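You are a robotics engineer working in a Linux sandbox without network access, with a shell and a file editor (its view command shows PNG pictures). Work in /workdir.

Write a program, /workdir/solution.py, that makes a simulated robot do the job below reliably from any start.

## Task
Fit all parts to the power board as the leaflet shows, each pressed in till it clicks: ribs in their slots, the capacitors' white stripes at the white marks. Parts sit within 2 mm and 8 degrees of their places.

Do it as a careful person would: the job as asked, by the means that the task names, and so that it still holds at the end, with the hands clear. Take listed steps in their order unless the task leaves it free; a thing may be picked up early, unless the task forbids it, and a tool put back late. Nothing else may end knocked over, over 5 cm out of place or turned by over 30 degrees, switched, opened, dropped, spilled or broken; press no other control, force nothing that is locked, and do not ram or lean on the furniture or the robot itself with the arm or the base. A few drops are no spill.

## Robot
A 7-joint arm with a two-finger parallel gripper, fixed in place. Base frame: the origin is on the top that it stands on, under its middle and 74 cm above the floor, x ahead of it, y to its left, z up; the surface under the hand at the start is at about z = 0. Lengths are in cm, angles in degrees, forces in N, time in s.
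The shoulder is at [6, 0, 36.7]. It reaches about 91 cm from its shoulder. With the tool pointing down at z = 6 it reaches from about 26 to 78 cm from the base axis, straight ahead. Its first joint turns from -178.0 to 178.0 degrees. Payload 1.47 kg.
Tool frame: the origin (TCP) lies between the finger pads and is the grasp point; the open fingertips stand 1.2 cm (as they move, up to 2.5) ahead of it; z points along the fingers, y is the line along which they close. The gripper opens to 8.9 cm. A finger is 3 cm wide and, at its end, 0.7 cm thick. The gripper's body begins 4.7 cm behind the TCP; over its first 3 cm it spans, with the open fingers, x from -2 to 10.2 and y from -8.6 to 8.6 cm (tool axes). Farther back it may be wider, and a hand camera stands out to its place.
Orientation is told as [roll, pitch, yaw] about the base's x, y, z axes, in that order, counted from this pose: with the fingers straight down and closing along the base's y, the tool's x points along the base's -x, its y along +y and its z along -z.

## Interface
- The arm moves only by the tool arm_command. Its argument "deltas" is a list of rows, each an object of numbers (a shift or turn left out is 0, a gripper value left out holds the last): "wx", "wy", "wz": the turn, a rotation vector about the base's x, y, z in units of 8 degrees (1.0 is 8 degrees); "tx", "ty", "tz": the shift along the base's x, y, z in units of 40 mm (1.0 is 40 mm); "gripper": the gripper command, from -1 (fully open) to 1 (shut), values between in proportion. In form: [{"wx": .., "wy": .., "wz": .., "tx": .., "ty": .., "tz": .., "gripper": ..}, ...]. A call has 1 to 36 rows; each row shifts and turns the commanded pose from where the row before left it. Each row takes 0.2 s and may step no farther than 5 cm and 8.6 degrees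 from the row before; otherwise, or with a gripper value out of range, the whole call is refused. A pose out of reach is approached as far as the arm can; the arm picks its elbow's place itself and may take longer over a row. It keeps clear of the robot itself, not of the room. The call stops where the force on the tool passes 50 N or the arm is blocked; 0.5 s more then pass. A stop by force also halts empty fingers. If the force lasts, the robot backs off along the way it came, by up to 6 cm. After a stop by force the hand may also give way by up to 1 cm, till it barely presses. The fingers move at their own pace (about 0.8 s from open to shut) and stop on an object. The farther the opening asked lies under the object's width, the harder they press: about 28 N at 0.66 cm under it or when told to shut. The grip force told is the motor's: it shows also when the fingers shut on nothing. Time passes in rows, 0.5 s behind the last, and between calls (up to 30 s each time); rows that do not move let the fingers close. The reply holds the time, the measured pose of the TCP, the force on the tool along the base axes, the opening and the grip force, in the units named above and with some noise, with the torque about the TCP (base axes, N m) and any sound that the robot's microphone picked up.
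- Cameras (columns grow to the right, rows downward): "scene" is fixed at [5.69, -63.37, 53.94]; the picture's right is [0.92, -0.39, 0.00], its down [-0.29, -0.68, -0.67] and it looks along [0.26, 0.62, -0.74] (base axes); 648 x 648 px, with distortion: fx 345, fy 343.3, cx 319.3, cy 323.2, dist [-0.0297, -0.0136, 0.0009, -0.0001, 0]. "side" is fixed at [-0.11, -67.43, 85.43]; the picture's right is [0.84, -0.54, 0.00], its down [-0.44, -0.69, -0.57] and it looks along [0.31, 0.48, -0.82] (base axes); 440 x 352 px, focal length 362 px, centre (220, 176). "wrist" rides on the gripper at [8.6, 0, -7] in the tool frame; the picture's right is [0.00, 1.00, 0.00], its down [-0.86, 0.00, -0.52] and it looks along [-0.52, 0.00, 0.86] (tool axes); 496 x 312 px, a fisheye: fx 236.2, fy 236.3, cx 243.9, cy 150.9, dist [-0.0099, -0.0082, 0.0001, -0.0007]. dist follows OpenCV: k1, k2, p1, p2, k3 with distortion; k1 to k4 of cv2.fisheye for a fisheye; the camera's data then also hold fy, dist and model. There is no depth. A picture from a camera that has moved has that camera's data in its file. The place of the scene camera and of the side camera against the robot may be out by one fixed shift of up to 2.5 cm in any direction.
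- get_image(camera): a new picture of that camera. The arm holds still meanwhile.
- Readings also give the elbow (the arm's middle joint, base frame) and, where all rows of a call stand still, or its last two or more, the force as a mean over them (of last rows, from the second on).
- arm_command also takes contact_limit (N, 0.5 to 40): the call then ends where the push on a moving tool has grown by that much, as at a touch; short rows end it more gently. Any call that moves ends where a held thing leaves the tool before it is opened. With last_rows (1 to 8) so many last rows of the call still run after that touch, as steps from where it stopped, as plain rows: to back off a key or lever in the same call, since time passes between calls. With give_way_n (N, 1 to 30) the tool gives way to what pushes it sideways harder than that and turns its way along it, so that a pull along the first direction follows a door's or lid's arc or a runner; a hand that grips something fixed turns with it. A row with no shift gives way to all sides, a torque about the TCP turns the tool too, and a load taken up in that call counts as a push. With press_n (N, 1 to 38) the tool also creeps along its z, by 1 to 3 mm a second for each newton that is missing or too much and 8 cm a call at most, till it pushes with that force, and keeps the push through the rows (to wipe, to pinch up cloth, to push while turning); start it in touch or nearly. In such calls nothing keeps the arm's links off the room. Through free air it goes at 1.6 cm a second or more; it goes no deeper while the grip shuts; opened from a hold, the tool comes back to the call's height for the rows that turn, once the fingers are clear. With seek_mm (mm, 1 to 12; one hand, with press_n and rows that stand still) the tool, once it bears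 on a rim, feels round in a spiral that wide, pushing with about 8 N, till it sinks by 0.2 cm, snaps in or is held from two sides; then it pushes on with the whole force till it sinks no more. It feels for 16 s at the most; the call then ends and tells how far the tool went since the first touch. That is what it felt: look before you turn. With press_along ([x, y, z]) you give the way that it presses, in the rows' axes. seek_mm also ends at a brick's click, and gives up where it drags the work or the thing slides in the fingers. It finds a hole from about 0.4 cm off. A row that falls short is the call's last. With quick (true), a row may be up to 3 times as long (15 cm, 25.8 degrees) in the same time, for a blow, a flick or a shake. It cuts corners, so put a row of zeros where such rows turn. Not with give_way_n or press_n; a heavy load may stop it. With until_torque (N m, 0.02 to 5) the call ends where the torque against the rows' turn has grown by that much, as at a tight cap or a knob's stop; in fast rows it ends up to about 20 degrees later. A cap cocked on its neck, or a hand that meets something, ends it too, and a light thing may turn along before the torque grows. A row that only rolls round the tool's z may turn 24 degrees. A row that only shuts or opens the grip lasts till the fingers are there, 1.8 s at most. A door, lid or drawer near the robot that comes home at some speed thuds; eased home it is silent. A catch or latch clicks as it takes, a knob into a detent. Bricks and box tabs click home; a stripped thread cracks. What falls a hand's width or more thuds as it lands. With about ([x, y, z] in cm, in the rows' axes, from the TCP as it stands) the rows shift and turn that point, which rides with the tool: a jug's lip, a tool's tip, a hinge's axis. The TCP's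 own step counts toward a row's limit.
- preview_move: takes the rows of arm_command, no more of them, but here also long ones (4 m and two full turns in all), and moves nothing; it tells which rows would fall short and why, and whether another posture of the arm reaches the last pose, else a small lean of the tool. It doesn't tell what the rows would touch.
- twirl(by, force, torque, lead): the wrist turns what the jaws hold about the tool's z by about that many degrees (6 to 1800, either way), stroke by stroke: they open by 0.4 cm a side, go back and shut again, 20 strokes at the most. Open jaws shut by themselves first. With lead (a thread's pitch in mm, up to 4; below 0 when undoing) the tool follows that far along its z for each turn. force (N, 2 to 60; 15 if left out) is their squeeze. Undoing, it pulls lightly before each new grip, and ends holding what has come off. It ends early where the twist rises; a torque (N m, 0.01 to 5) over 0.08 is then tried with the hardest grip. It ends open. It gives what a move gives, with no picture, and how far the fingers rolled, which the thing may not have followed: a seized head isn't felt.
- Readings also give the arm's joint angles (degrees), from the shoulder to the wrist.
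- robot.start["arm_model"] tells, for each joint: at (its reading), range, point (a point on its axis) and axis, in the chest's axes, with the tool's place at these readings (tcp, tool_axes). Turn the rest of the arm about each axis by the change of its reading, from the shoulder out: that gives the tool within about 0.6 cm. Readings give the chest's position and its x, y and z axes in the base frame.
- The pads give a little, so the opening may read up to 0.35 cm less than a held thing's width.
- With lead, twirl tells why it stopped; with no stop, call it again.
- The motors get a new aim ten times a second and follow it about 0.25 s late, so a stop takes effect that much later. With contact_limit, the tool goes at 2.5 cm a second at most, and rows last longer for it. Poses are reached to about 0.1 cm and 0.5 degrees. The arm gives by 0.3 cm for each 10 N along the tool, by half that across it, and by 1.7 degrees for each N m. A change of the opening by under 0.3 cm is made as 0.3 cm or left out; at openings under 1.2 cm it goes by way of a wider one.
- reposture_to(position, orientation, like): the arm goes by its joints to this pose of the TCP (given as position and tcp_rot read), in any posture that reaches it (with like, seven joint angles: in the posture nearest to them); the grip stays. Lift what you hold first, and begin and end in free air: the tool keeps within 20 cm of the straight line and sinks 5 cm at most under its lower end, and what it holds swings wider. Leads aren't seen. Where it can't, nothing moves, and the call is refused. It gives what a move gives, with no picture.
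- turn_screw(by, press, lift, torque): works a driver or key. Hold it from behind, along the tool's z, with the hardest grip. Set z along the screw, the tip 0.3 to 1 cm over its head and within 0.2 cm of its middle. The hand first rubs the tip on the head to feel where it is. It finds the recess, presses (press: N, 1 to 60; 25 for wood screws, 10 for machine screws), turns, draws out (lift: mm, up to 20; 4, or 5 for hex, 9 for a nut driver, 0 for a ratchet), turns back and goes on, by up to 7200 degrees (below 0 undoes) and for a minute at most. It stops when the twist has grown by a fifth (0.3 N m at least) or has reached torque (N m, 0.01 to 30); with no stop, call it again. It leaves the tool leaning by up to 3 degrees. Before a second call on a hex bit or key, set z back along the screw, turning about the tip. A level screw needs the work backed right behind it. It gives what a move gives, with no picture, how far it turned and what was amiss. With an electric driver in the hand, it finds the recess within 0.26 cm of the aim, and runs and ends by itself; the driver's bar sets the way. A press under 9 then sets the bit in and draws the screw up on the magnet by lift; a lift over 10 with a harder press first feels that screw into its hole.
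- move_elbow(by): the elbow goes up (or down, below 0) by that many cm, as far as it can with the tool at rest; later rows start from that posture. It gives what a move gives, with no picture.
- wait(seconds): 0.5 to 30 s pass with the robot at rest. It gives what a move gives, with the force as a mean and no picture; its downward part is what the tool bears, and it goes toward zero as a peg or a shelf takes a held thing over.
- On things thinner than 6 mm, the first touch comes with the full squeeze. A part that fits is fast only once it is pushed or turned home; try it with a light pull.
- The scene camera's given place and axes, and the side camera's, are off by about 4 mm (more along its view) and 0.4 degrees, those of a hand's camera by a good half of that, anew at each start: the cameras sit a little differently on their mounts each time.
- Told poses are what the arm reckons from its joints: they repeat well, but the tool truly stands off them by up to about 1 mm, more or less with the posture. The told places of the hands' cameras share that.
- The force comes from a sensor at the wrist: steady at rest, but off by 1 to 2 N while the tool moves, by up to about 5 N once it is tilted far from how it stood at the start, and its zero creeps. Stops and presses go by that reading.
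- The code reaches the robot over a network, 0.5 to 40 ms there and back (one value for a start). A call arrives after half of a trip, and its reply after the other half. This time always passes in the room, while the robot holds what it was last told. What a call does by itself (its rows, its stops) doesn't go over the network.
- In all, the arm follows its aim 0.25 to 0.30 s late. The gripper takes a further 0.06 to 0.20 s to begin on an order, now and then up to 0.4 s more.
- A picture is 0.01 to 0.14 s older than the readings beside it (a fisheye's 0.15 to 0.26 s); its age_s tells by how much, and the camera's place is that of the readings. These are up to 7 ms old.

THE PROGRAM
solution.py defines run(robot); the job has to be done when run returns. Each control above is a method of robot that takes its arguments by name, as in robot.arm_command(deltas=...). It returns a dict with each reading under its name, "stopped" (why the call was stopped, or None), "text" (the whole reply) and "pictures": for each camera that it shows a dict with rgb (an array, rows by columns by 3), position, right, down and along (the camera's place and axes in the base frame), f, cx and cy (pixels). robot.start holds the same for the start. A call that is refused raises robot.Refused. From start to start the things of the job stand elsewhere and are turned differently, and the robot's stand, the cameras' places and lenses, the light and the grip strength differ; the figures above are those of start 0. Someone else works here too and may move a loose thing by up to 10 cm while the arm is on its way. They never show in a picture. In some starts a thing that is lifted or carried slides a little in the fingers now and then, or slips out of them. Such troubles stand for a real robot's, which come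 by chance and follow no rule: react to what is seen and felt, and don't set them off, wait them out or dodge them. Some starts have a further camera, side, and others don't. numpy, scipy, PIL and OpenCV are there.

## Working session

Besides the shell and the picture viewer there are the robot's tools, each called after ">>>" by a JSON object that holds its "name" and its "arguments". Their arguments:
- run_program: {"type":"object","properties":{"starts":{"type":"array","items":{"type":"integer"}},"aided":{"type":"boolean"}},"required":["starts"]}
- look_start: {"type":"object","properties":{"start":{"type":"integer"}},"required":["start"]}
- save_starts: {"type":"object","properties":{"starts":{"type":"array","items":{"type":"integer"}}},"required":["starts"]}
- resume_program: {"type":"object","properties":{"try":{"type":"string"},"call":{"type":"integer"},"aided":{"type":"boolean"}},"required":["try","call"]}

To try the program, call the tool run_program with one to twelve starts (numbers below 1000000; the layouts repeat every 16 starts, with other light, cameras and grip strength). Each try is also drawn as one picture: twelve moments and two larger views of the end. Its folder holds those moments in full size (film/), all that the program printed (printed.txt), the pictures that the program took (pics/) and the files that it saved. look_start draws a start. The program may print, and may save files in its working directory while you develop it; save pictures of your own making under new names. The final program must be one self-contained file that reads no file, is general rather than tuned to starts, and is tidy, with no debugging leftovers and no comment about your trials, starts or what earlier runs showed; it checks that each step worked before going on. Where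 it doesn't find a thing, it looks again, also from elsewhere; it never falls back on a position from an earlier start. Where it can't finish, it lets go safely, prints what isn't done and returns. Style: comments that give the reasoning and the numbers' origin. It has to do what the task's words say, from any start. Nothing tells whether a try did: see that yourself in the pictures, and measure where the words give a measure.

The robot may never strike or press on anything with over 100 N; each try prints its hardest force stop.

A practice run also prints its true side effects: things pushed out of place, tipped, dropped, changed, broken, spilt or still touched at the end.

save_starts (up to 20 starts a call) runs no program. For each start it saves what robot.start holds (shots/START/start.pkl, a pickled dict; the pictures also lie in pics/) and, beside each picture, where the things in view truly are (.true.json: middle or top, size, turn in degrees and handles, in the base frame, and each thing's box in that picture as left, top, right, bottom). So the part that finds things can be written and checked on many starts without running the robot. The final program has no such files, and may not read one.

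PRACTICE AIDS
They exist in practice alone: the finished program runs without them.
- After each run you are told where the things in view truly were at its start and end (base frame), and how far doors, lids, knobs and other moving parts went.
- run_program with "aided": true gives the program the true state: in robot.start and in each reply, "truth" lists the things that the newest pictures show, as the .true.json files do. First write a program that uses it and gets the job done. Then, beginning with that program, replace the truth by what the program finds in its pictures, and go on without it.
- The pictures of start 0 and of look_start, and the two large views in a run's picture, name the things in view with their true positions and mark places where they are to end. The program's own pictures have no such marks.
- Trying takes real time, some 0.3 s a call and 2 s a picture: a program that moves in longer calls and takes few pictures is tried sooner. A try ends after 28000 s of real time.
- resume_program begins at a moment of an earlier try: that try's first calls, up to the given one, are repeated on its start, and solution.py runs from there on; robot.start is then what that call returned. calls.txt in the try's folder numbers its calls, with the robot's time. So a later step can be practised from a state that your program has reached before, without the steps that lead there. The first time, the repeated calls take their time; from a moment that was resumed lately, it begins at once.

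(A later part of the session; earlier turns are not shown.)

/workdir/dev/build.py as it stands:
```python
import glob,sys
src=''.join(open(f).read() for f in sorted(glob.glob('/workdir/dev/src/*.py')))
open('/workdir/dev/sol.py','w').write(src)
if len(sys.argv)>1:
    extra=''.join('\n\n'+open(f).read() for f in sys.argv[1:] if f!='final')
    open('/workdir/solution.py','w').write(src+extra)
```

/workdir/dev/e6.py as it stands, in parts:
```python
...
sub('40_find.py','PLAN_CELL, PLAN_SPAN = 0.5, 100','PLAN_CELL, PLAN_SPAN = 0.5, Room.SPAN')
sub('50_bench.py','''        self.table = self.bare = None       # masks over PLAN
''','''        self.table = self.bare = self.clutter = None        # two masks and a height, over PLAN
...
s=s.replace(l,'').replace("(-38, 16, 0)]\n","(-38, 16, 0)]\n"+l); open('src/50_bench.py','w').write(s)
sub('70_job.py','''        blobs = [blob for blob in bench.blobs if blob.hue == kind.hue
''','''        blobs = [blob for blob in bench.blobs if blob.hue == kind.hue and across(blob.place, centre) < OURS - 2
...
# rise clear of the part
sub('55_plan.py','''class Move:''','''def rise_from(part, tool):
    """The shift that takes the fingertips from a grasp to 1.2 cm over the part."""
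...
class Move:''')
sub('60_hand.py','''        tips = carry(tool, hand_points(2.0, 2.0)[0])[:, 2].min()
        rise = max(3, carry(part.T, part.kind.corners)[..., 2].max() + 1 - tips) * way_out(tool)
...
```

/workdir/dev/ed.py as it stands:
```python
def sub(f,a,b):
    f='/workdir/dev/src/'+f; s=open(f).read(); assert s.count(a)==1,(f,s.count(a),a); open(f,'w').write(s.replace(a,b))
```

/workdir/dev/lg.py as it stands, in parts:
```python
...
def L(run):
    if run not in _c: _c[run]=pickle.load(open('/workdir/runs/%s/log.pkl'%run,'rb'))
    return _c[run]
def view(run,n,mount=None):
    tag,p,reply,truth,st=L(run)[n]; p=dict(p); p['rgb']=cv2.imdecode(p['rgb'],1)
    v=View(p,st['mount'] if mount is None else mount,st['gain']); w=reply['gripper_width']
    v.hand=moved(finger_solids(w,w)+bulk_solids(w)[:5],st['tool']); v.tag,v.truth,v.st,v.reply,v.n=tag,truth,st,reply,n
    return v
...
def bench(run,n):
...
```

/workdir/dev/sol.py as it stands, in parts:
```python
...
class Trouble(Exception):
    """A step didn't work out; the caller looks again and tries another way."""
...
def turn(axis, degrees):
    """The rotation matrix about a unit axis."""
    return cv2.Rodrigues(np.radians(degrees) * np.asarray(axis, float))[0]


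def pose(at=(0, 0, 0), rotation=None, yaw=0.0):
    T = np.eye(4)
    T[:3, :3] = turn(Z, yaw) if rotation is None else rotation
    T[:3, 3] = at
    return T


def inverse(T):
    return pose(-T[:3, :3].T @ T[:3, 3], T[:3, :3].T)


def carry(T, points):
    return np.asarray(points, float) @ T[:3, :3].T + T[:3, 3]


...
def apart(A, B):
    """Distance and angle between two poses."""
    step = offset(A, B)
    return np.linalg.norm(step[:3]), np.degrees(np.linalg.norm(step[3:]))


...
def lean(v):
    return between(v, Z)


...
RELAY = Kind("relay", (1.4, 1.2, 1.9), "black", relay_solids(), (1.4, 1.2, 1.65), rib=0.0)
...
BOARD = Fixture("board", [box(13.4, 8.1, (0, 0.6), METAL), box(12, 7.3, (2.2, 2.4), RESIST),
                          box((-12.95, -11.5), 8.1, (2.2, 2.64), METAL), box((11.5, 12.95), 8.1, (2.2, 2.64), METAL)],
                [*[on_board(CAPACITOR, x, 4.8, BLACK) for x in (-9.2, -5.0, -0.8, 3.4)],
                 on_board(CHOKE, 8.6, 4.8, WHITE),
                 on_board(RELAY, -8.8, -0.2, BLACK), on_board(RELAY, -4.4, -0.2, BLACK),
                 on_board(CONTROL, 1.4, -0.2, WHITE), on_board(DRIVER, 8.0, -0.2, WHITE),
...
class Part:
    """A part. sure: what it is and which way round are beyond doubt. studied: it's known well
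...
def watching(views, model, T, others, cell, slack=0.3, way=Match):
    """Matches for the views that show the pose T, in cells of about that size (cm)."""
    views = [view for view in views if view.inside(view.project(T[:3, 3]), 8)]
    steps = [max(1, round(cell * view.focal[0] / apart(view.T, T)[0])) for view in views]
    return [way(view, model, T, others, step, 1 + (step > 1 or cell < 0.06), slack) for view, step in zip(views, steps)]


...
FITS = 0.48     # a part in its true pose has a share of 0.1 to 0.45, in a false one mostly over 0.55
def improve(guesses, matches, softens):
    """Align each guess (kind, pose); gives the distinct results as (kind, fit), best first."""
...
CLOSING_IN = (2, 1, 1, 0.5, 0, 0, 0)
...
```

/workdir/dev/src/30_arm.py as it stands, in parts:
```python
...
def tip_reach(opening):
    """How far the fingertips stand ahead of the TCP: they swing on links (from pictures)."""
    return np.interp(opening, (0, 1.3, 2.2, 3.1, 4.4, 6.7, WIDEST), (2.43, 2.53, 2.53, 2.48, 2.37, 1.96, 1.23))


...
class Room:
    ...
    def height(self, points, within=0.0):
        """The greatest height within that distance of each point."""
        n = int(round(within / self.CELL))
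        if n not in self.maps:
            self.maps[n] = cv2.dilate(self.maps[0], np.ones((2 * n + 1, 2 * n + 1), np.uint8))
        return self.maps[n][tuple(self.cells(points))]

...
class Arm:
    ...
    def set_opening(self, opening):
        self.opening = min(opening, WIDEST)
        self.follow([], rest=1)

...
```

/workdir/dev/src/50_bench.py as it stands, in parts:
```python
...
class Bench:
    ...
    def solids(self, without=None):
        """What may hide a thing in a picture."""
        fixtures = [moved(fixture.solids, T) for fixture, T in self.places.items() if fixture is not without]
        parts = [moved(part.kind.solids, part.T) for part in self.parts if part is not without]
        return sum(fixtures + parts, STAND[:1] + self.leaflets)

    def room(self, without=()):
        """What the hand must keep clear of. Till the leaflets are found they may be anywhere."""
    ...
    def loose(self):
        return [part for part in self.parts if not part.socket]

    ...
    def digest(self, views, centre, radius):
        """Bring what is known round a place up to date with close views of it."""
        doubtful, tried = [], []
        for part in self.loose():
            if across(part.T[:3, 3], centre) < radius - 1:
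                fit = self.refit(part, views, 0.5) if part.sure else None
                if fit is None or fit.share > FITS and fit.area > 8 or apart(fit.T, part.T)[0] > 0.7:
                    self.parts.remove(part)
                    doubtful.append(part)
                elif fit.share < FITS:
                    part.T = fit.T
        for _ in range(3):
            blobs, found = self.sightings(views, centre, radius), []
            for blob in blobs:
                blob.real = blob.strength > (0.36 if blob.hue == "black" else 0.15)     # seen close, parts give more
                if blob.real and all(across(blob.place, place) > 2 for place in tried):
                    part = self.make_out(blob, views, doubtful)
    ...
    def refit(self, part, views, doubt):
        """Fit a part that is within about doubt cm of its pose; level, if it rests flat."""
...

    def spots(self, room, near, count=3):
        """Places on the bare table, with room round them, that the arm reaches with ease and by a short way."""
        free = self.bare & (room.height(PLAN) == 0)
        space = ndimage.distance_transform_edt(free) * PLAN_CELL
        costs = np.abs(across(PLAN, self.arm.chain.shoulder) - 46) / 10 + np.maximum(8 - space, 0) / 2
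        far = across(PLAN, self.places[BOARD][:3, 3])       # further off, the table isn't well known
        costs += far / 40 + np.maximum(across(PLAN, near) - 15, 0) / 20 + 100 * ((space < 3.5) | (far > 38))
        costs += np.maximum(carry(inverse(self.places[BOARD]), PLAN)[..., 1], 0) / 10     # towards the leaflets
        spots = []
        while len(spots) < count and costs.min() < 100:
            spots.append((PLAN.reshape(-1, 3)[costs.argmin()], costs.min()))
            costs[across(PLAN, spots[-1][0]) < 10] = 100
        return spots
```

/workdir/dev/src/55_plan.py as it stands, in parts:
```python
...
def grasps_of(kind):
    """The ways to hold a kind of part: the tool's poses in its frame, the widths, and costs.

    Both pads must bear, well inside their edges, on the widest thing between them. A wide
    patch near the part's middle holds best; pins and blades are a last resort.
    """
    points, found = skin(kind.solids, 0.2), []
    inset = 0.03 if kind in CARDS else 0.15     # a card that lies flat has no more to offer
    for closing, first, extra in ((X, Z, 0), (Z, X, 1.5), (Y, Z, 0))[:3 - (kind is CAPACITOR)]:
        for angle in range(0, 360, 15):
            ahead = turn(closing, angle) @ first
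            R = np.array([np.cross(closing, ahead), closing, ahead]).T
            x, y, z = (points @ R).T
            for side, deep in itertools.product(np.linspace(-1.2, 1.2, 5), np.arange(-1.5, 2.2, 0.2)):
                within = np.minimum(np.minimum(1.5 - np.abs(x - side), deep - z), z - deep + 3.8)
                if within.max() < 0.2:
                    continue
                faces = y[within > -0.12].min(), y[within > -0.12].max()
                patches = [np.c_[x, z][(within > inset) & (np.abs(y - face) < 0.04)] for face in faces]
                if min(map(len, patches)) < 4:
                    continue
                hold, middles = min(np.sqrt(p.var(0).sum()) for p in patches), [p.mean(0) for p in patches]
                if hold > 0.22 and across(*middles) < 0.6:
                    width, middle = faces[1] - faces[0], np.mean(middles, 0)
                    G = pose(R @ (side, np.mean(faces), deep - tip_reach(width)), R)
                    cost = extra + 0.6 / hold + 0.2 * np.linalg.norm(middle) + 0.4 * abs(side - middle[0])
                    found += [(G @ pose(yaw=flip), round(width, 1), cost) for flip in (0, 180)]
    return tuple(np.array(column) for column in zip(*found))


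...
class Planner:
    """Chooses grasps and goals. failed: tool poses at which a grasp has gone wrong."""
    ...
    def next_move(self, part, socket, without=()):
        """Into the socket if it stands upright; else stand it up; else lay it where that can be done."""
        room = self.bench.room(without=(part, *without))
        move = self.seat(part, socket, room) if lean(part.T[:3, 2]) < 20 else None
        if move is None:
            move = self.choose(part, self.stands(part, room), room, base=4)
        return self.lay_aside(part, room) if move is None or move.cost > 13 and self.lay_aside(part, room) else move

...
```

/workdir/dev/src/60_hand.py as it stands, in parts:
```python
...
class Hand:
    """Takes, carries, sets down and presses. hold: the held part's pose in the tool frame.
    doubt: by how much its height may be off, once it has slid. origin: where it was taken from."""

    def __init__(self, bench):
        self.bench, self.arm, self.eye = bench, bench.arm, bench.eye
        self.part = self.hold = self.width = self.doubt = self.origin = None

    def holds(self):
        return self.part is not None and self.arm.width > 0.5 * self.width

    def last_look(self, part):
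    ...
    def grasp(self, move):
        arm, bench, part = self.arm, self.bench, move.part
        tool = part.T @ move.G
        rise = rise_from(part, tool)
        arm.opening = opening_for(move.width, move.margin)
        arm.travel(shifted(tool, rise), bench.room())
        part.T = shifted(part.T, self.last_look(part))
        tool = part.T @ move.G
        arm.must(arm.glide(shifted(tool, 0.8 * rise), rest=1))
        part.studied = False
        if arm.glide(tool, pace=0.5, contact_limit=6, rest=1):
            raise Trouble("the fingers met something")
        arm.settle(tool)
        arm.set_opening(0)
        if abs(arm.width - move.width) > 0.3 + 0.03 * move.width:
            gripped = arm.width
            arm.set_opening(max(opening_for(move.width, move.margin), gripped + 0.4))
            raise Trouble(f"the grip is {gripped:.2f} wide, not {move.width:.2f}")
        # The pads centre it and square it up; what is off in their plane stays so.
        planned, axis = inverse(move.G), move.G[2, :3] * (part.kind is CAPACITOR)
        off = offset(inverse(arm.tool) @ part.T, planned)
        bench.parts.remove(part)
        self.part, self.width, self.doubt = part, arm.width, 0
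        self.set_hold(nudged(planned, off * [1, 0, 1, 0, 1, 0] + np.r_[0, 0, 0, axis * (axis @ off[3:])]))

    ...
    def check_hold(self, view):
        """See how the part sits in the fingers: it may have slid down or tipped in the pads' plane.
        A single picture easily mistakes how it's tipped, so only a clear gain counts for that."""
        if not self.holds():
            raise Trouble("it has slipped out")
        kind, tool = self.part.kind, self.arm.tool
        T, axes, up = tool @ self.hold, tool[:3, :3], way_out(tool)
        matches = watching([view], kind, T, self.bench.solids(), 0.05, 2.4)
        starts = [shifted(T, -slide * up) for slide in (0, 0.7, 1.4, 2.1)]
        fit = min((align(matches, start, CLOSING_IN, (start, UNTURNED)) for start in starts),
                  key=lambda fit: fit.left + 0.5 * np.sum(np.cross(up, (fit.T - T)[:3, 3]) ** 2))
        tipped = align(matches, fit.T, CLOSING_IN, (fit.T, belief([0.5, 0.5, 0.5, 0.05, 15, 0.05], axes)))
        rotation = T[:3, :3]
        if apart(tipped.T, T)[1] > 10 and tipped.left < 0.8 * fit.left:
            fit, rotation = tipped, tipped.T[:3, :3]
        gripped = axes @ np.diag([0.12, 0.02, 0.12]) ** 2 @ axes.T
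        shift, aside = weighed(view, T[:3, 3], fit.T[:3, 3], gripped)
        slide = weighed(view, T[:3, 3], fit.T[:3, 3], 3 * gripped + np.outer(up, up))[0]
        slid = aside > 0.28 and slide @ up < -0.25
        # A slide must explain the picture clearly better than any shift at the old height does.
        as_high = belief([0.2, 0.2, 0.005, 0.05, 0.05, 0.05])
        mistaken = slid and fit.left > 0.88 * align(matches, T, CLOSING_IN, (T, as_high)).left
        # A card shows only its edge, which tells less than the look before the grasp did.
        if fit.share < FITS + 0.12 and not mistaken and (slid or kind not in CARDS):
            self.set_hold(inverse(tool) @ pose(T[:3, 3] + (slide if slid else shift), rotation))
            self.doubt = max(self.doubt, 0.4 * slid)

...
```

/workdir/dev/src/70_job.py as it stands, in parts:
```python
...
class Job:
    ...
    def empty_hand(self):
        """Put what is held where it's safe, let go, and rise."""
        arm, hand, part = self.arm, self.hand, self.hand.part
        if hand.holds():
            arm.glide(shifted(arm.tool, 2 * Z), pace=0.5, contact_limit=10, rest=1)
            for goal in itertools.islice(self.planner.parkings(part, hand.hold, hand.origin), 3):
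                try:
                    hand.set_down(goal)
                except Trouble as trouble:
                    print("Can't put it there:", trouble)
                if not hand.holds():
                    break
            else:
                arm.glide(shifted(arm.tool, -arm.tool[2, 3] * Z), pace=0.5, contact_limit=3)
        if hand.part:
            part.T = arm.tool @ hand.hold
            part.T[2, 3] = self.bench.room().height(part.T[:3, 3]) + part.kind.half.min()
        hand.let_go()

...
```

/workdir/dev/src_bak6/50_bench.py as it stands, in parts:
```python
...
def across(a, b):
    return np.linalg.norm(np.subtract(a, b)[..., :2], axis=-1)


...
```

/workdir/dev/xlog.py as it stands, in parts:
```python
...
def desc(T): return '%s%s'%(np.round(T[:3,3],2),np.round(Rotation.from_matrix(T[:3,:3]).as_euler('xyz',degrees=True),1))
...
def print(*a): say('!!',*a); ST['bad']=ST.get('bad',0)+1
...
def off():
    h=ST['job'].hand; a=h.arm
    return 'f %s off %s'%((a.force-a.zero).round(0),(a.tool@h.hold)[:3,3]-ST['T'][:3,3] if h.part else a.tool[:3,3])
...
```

View /workdir/v/m.png

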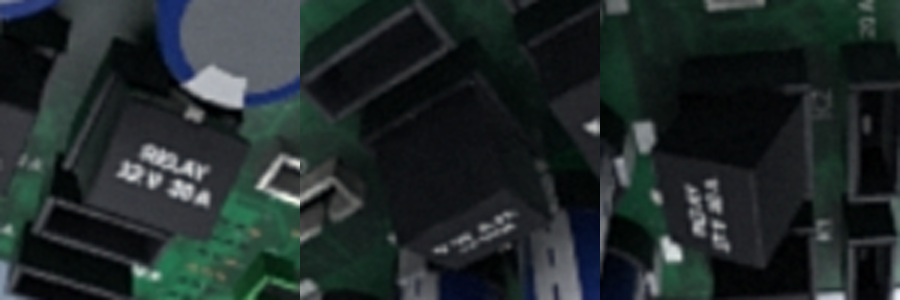

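```bash
cd /workdir/dev; cat > e1.py <<'E'
from ed import sub
sub('50_bench.py','''                fit = self.refit(part, views, 0.5)
                if fit.share < FITS + 0.12 and fit.area > 6 and apart(fit.T, part.T)[0] < 0.9:
                    self.parts.append(Part(part.kind, fit.T, True))
''','''                fit = self.refit_cocked(part, views)
                if fit.share < FITS + 0.08 and fit.area > 6 and apart(fit.T, part.T)[0] < 1.3:
                    self.parts.append(Part(part.kind, fit.T, True))
''')
sub('50_bench.py','''    def spots(self,''','''    def refit_cocked(self, part, views):
        """Fit a part that hasn't gone home: it may stand too high, or lean any way about its foot."""
        foot = pose(-part.kind.half[2] * Z)
        leaning = [part.T @ foot @ pose(0.6 * Z, turn(axis, 20)) @ inverse(foot) for axis in (X, -X, Y, -Y)]
        matches = watching(views, part.kind, part.T, self.solids(), 0.08, 1.5)
        best = improve([(part.kind, T) for T in [part.T, *leaning]], matches, CLOSING_IN)[0][1]
        return self.refit(Part(part.kind, best.T, True), views, 0.3)

    def spots(self,''')
sub('60_hand.py','''    doubt: by how much its height may be off, once it has slid. origin: where it was taken from."""''','''    doubt: by how much its height may be off, once it has slid. origin: where it was taken from.
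    share: how badly it fitted the last picture."""''')
sub('60_hand.py','self.part = self.hold = self.width = self.doubt = self.origin = None','self.part = self.hold = self.width = self.doubt = self.origin = self.share = None')
sub('60_hand.py','self.part, self.width, self.doubt = part, arm.width, 0','self.part, self.width, self.doubt, self.share = part, arm.width, 0, 1')
sub('60_hand.py','''        gripped = axes @''','''        before, self.share = self.share, fit.share
        if fit.share > max(FITS, before + 0.3):
            raise Trouble("it has been wrenched round in the fingers")
        gripped = axes @''')
sub('60_hand.py','return self.part is not None and self.arm.width > 0.5 * self.width','return self.part is not None and self.arm.width > max(0.5 * self.width, self.width - 0.6)')
sub('60_hand.py','''        arm.set_opening(0)
        if abs(arm.width - move.width)''','''        arm.set_opening(max(move.width - 1.1, 0))      # that's the full squeeze, but they can't slam shut
        if abs(arm.width - move.width)''')
sub('70_job.py','part.T[2, 3] = self.bench.room().height(part.T[:3, 3]) + part.kind.half.min()','part.T[2, 3] = min(self.bench.room().height(part.T[:3, 3]), 3) + part.kind.half.min()')
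sub('55_plan.py','''    Both pads must bear, well inside their edges, on the widest thing between them. A wide
    patch near the part's middle holds best; pins and blades are a last resort.''','''    Both pads must bear, well inside their edges, on the widest thing between them. A wide
    patch near the part's middle holds best; pins and blades are a last resort, and so is a
    shallow bite, from which the fingers may spring off.''')
sub('55_plan.py','''                patches = [np.c_[x, z][(within > inset) & (np.abs(y - face) < 0.04)] for face in faces]
''','''                borne = [(within > inset) & (np.abs(y - face) < 0.04) for face in faces]
                patches = [np.c_[x, z][on] for on in borne]
''')
sub('55_plan.py','''                    found += [(G @''','''                    cost += 10 * max(min(0.6, kind.half[1]) - min(within[on].max() for on in borne), 0)
                    found += [(G @''')
E
PYTHONPATH=. python3 e1.py; python3 build.py; cat > t116.py <<'E'
from lg import *
import lg
for run,ns in (('025_start53',(86,87,88)),('025_start53',(112,113,114)),('025_start53',(134,135,136)),('025_start48',(98,99,100)),('025_start48',(114,115,116))):
    b=bench(run,ns[0]); views=[view(run,n) for n in ns]; b.parts=[p for p in b.parts if p.socket]; o=[]
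    for so in BOARD.sockets:
        if all(p.socket is not so for p in b.parts):
            part=Part(so.kind,b.places[BOARD]@so.seat,False); f=b.refit_cocked(part,views)
            o.append('%s %.2f/%.0f/%.1f'%(so.kind.name[:3],f.share,f.area,apart(f.T,part.T)[0]))
            if f.share<.56 and so.kind is RELAY:
                p=Part(RELAY,f.T,True); b.parts.append(p); m=Planner(b).next_move(p,so); print(desc(f.T),m and (m.cost,m.width,m.margin,lean(-(p.T@m.G)[:3,2]),m.goal.T[:3,3],m.goal.T[2,2])); b.parts.remove(p)
    print(run,ns[0],' | '.join(o))
E
python3 t116.py; cat t92.py | head -30
```

```text
[49.08  8.04  4.52] rot [ -24.8   -1.  -134.6] (np.float64(6.833263469201871), np.float64(2.8), np.float64(0.25), np.float64(9.869282945534593), array([42. , 25.5,  1.9]), np.float64(1.0))
025_start53 86 rel 0.32/33/0.3 | con 0.86/24/0.5 | dri 1.38/12/1.2 | yel 1.07/11/0.9 | ora 0.81/8/1.0 | ora 0.46/3/1.7 | ora 0.52/8/1.3 | sho 0.70/14/0.4 | lon 0.57/9/0.5
[49.13  8.04  4.48] rot [ -23.     0.7 -135.3] (np.float64(6.692192562798766), np.float64(2.8), np.float64(0.25), np.float64(23.014638540938563), array([42. , 25.5,  1.9]), np.float64(1.0))
025_start53 112 rel 0.34/31/0.3 | con 1.23/28/0.8 | dri 1.22/15/1.6 | yel 1.06/13/0.4 | ora 0.80/8/1.1 | ora 0.46/4/1.5 | ora 0.54/8/1.4 | sho 0.81/16/0.2 | lon 0.67/21/0.6
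[49.12  8.04  4.49] rot [ -23.5    0.8 -135.3] (np.float64(6.698168094573165), np.float64(2.8), np.float64(0.25), np.float64(23.501568034719988), array([42. , 25.5,  1.9]), np.float64(1.0))
025_start53 134 rel 0.32/31/0.3 | con 1.21/28/0.7 | dri 1.31/9/2.6 | yel 0.97/10/1.0 | ora 0.77/7/1.2 | ora 0.54/5/1.4 | ora 0.55/8/1.4 | sho 0.78/16/0.7 | lon 0.70/21/0.6
025_start48 98 rin 0.99/25/0.7 | rel 0.58/14/2.1 | rel 0.60/33/0.6 | con 1.18/29/0.9 | dri 1.23/18/2.2 | yel 1.12/8/1.2 | ora 0.87/6/1.2 | ora 0.58/4/1.3 | ora 0.63/8/1.2 | sho 0.61/13/0.6 | lon 0.93/14/0.3
025_start48 114 rin 0.98/25/0.7 | rel 0.70/17/2.2 | rel 0.63/31/0.3 | con 1.16/31/0.1 | dri 1.23/17/2.1 | yel 1.02/9/1.1 | ora 0.88/6/1.4 | ora 0.60/4/1.2 | ora 0.53/8/1.3 | sho 0.61/13/0.7 | lon 0.87/14/0.3
from t88 import *
b=base(2); P=Planner(b); b.parts=[p for p in b.parts if p.kind in (CONTROL,DRIVER,FUSE_20,FUSE_40)][:0]
spot=b.spots(b.room())[0][0]; print(spot)
for kind,Rs in ((FUSE_40,[turn(X,90)]),(CONTROL,[turn(X,91),turn(X,-97)])):
  so=[s for s in BOARD.sockets if s.kind is kind][0]
  for R in Rs:
    for yaw in (0,90,180,270):
        T=pose(spot,turn(Z,yaw)@R); T[2,3]=-(kind.points@T[2,:3]).min(); p=Part(kind,T,True); b.parts=[p]; o=[]
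        for k in range(4):
            t0=time.time(); m=P.next_move(p,so)
            if not m: o.append('NONE'); break
            o.append('%.0f w%.1f lean %.0f->%.0f %s z%.1f (%.0fs)'%(m.cost,m.width,lean(-(p.T@m.G)[:3,2]),lean(-(m.goal.T@m.G)[:3,2]),'F' if m.goal.final else 'U' if m.goal.T[2,2]>.9 else 'L',m.goal.T[2,3],time.time()-t0)); p.T=m.goal.T
            if m.goal.final: break
        print(kind.name,yaw,round(T[2,3],2),' | '.join(o))
```

```bash
cd /workdir/dev; cat > e1.py <<'E'
from ed import sub
sub('50_bench.py','if fit.share < FITS + 0.08 and fit.area > 6 and apart(fit.T, part.T)[0] < 1.3:','if fit.share + apart(fit.T, part.T)[0] / 10 < FITS + 0.1 and fit.area > 6:')
E
PYTHONPATH=. python3 e1.py; python3 build.py; sed -i 's/b.spots(b.room())/b.spots(b.room(),np.array([40,-10,0]))/' t92.py; python3 t92.py; cat > t117.py <<'E'
from lg import *
run='025_start60'; b=bench(run,80); p=min(b.loose(),key=lambda p:across(p.T[:3,3],(24,31,0))); so=BOARD.sockets[6]
m=Planner(b).next_move(p,so); t=p.T@m.G; print(m.cost,m.width,m.margin,lean(-t[:3,2]),(carry(t,tip_reach(m.width)*Z)),carry(p.T,p.kind.points)[:,2].max())
E
python3 t117.py
```

```text
[51.5 -5.   0. ]
orange fuse 0 0.4 10 w2.9 lean 60->30 U z1.7 (1s) | 1 w0.8 lean 0->0 F z4.1 (0s)
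orange fuse 90 0.4 11 w2.9 lean 0->0 L z0.4 (0s) | 10 w2.9 lean 60->30 U z1.7 (0s) | 1 w0.8 lean 0->0 F z4.1 (0s)
orange fuse 180 0.4 10 w2.9 lean 60->30 U z1.7 (0s) | 1 w0.8 lean 0->0 F z4.1 (0s)
orange fuse 270 0.4 12 w2.9 lean 60->30 U z1.7 (0s) | 1 w0.8 lean 0->0 F z4.1 (0s)
control card 0 0.41 11 w5.1 lean 1->0 L z2.6 (1s) | 9 w5.1 lean 60->30 U z2.3 (0s) | 1 w0.2 lean 0->0 F z4.7 (0s)
control card 90 0.41 12 w5.1 lean 1->0 L z2.6 (0s) | 9 w5.1 lean 60->30 U z2.3 (0s) | 1 w0.2 lean 0->0 F z4.7 (0s)
control card 180 0.41 11 w5.1 lean 1->0 L z2.6 (0s) | 9 w5.1 lean 60->30 U z2.3 (0s) | 1 w0.2 lean 0->0 F z4.7 (0s)
control card 270 0.41 11 w5.1 lean 1->0 L z2.6 (0s) | 9 w5.1 lean 60->30 U z2.3 (0s) | 1 w0.2 lean 0->0 F z4.7 (0s)
control card 0 0.41 12 w4.4 lean 8->15 L z2.8 (0s) | 8 w5.1 lean 45->45 U z2.3 (0s) | 1 w0.2 lean 0->0 F z4.7 (0s)
control card 90 0.41 12 w4.4 lean 8->15 L z2.8 (0s) | 8 w5.1 lean 45->45 U z2.3 (0s) | 1 w0.2 lean 0->0 F z4.7 (0s)
control card 180 0.41 12 w4.4 lean 8->15 L z2.8 (0s) | 8 w5.1 lean 45->45 U z2.3 (0s) | 1 w0.2 lean 0->0 F z4.7 (0s)
control card 270 0.41 12 w4.4 lean 8->15 L z2.8 (0s) | 9 w5.1 lean 60->30 U z2.3 (0s) | 1 w0.2 lean 0->0 F z4.7 (0s)
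13.59600986575441 3.8 0.4 18.022530019205632 [22.733 31.709  1.71 ] 3.170659937694734
```

```bash
cd /workdir; grep -n "SOCKET\|TAKE\|EXAM\|SLIDE\|slid to\|!!\|SURVEY" runs/025_start58/log.txt | cut -c1-190 | head -48; cd dev; cat t105.py
```

```text
1:  89 SURVEY #15 mount [ 0.14  0.05 -0.27][ 0.  -0.4  0.4] ['[49.62  8.35  0.  ][   0.2   -0.1 -135.7]', '[26.91 -4.3  -0.  ][   0.     0.  -128.4]', '[65.52 26.1  -0.  ][   0.     0.  -135
2:  89 SOCKET 0 capacitor real 288
3: 116 EXAMINE [81. 16.  2.] #15-17 capac ERR[ 0.05 -0.1  -0.03] tilt 90/90 yaw 90 []
4: 141 EXAMINE [70. 13.  2.] #18-20 capac ERR[0.01 0.04 0.06] tilt 90/90 yaw -1 []
5: 164 EXAMINE [73. 18.  2.] #21-23 capac ERR[-0.14  0.06 -0.01] tilt 76/75 yaw 3 []
6: 164 TAKE capacitor at [73. 18.  2.] cost 10.5 w 2.9 mg 0.10 lean 61->15 ring nests up
14: 221 EXAMINE [67. 19.  3.] #26-29 capac ERR[ 0.05 -0.08  0.03] tilt 0/0 yaw -0 []
15: 221 TAKE capacitor at [67. 19.  3.] cost 1.0 w 2.9 mg 0.60 lean 0->0 board FINAL
26: 259 SOCKET 1 capacitor real 557
27: 259 TAKE capacitor at [71. 14.  2.] cost 8.4 w 2.9 mg 0.40 lean 45->45 ring nests up
35: 308 EXAMINE [68. 29.  3.] #35-38 capac ERR[ 0.05 -0.04  0.02] tilt 0/0 yaw -2 []
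36: 308 TAKE capacitor at [69. 29.  3.] cost 1.2 w 2.9 mg 0.60 lean 0->0 board FINAL
47: 351 SOCKET 2 capacitor real 672
48: 367 EXAMINE [79. 35.  2.] #42-44 capac ERR[ 0.02  0.01 -0.01] tilt 90/90 yaw 0 []
49: 367 TAKE capacitor at [82. 16.  1.] cost 11.1 w 2.9 mg 0.60 lean 20->20 table[34. 36.] lying
50: 382 !! capacitor: it isn't where it was
51: 398 EXAMINE [82. 16.  1.] #46-48  []
52: 398 TAKE capacitor at [79. 35.  1.] cost 13.8 w 5.0 mg 0.60 lean 45->45 table[34. 36.] lying
58: 446 EXAMINE [34. 36.  1.] #51-53 capac ERR[ 0.14 -0.11  0.01] tilt 90/90 yaw -1 []
59: 446 TAKE capacitor at [34. 37.  2.] cost 8.0 w 2.9 mg 0.40 lean 45->45 ring nests up
67: 501 EXAMINE [69. 29.  3.] #56-59 capac ERR[ 0.02 -0.01 -0.02] tilt 9/9 yaw -2 []
68: 501 TAKE capacitor at [69. 29.  3.] cost 3.0 w 2.9 mg 0.60 lean 15->15 board FINAL
79: 547 SOCKET 3 capacitor real 914
80: 547 SLIDE [86.71 16.48  3.08][180.  -52.  -19.7] [77.49 24.16  3.28] 6.5
81: 572   slid to [77.41 24.24  9.33]
82: 589 EXAMINE [81. 23.  2.] #63-65  []
83: 589 !! capacitor: the fingers can't get at it
84: 615 SURVEY #75 mount [ 0.14  0.05 -0.27][ 0.  -0.4  0.4] ['[49.62  8.35  0.  ][   0.2   -0.1 -135.7]', '[26.91 -4.3  -0.  ][   0.     0.  -128.4]', '[65.52 26.1  -0.  ][   0.     0.  -13
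85: 635 EXAMINE [50.  8.  4.] #75-77  []
86: 646 EXAMINE [91. 13.  2.] #78-80 capac ERR[ 0.23 -0.23 -0.3 ] tilt 90/90 yaw -1 []
87: 658 EXAMINE [91. 14.  1.] #81-83 capac ERR[-0.06 -0.13 -0.02] tilt 90/90 yaw -1 []
88: 658 !! capacitor: the fingers can't get at it
89: 670 EXAMINE [91. 14.  1.] #84-86 capac ERR[ 0.23 -0.23 -0.33] tilt 90/90 yaw -2 []
90: 670 !! capacitor: the fingers can't get at it
91: 682 EXAMINE [91. 14.  1.] #87-89 capac ERR[-0.08 -0.12 -0.02] tilt 90/90 yaw -1 []
92: 682 !! capacitor: the fingers can't get at it
93: 682 !! GIVEN UP the capacitor can't be fitted
94: 689 SOCKET 4 ring choke real 1135
95: 689 SLIDE [56.59 24.42  4.08][-173.4   18.9   41.1] [61.21 18.9   4.08] 0
96: 707   slid to [60.61 19.67 10.11]
97: 718 EXAMINE [62. 17.  2.] #90-92 ring  ERR[-0.11 -0.08 -0.05] tilt 96/95 yaw 1 []
98: 718 !! ring choke: the fingers can't get at it
99: 718 SLIDE [59.96 20.09  3.73][180.   0.  40.] [66.2  12.66  3.73] 0
100: 740   slid to [65.53 13.48  9.78]
101: 756 EXAMINE [68. 11.  2.] #93-95 ring  ERR[-0.03 -0.04 -0.  ] tilt 94/93 yaw -1 []
102: 756 !! ring choke: the fingers can't get at it
103: 756 TAKE ring choke at [69. 11.  1.] cost 10.9 w 3.8 mg 0.40 lean 4->0 table[34. 36.] lying
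109: 804 EXAMINE [34. 36.  1.] #98-100 ring  ERR[ 0.04  0.01 -0.06] tilt 94/93 yaw 1 []
from lg import *
import sys
run,name=sys.argv[1:3]; a,b=map(int,sys.argv[3:5]); seen=set()
for n in range(a,min(b,len(L(run)))):
    new=[t for t in L(run)[n][3] if name in t['name'] and tuple(np.round(t['centre'])) not in seen]
    for t in new: seen.add(tuple(np.round(t['centre'])))
    if new: print(n,L(run)[n][2]['time_s'],[(t['centre'],t['tilt']) for t in new])
```

```bash
cd /workdir/dev; python3 t105.py 025_start58 capacitor 0 90 | cut -c1-220; cat > t118.py <<'E'
from lg import *
run='025_start58'
for n in (45,46,48,49,62,63):
    st=L(run)[n][4]; print(n,L(run)[n][2]['time_s'],[(T[:3,3].round(1),T[:3,2].round(1),s) for k,T,s,so in st['parts'] if k=='capacitor' and so is None])
E
python3 t118.py | cut -c1-330
```

```text
0 3.1 [([81.7, 16.4, 1.5], 90), ([72.7, 17.6, 1.9], 75), ([70.7, 13.7, 1.5], 90), ([79.4, 35.3, 1.5], 90)]
23 164.0 [([90.0, 15.6, 1.5], 90)]
25 191.9 [([66.8, 18.8, 6.2], 2)]
26 205.0 [([66.8, 18.8, 3.4], 0)]
31 240.4 [([59.5, 11.4, 7.7], 0)]
32 258.7 [([59.4, 11.5, 4.9], 1)]
34 279.0 [([68.6, 29.1, 6.1], 1)]
35 293.4 [([68.5, 29.1, 3.4], 0)]
40 327.3 [([56.5, 8.4, 7.7], 1)]
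41 351.4 [([56.5, 8.6, 4.9], 1)]
50 426.6 [([34.0, 36.5, 2.9], 90)]
51 439.2 [([34.0, 37.0, 1.5], 90)]
55 473.2 [([68.5, 29.0, 6.0], 1)]
56 485.2 [([68.7, 29.2, 3.4], 9)]
61 523.9 [([53.6, 5.5, 7.7], 1)]
62 546.6 [([53.5, 5.6, 4.9], 1)]
63 577.6 [([90.6, 14.0, 1.5], 90)]
45 382.4 [(array([81.7, 16.3,  1.5]), array([ 0.1, -1. , -0. ]), np.True_), (array([79.4, 35.3,  1.5]), array([-0.7,  0.7,  0. ]), np.True_)]
46 389.0 [(array([81.7, 16.3,  1.5]), array([ 0.1, -1. , -0. ]), np.False_), (array([79.4, 35.3,  1.5]), array([-0.7,  0.7,  0. ]), np.True_)]
48 398.3 [(array([81.7, 16.3,  1.5]), array([ 0.1, -1. , -0. ]), np.False_), (array([79.4, 35.3,  1.5]), array([-0.7,  0.7,  0. ]), np.True_)]
49 411.5 [(array([79.4, 35.3,  1.5]), array([-0.7,  0.7,  0. ]), np.True_), (array([90.2, 15.2,  1.6]), array([ 0.2, -1. ,  0. ]), np.True_)]
62 546.6 [(array([90.2, 15.2,  1.6]), array([ 0.2, -1. ,  0. ]), np.True_)]
63 577.6 []
```

```bash
cd /workdir/dev; python3 build.py xlog.py; awk 'length>120' src/*.py
```

```text
(no output)
```

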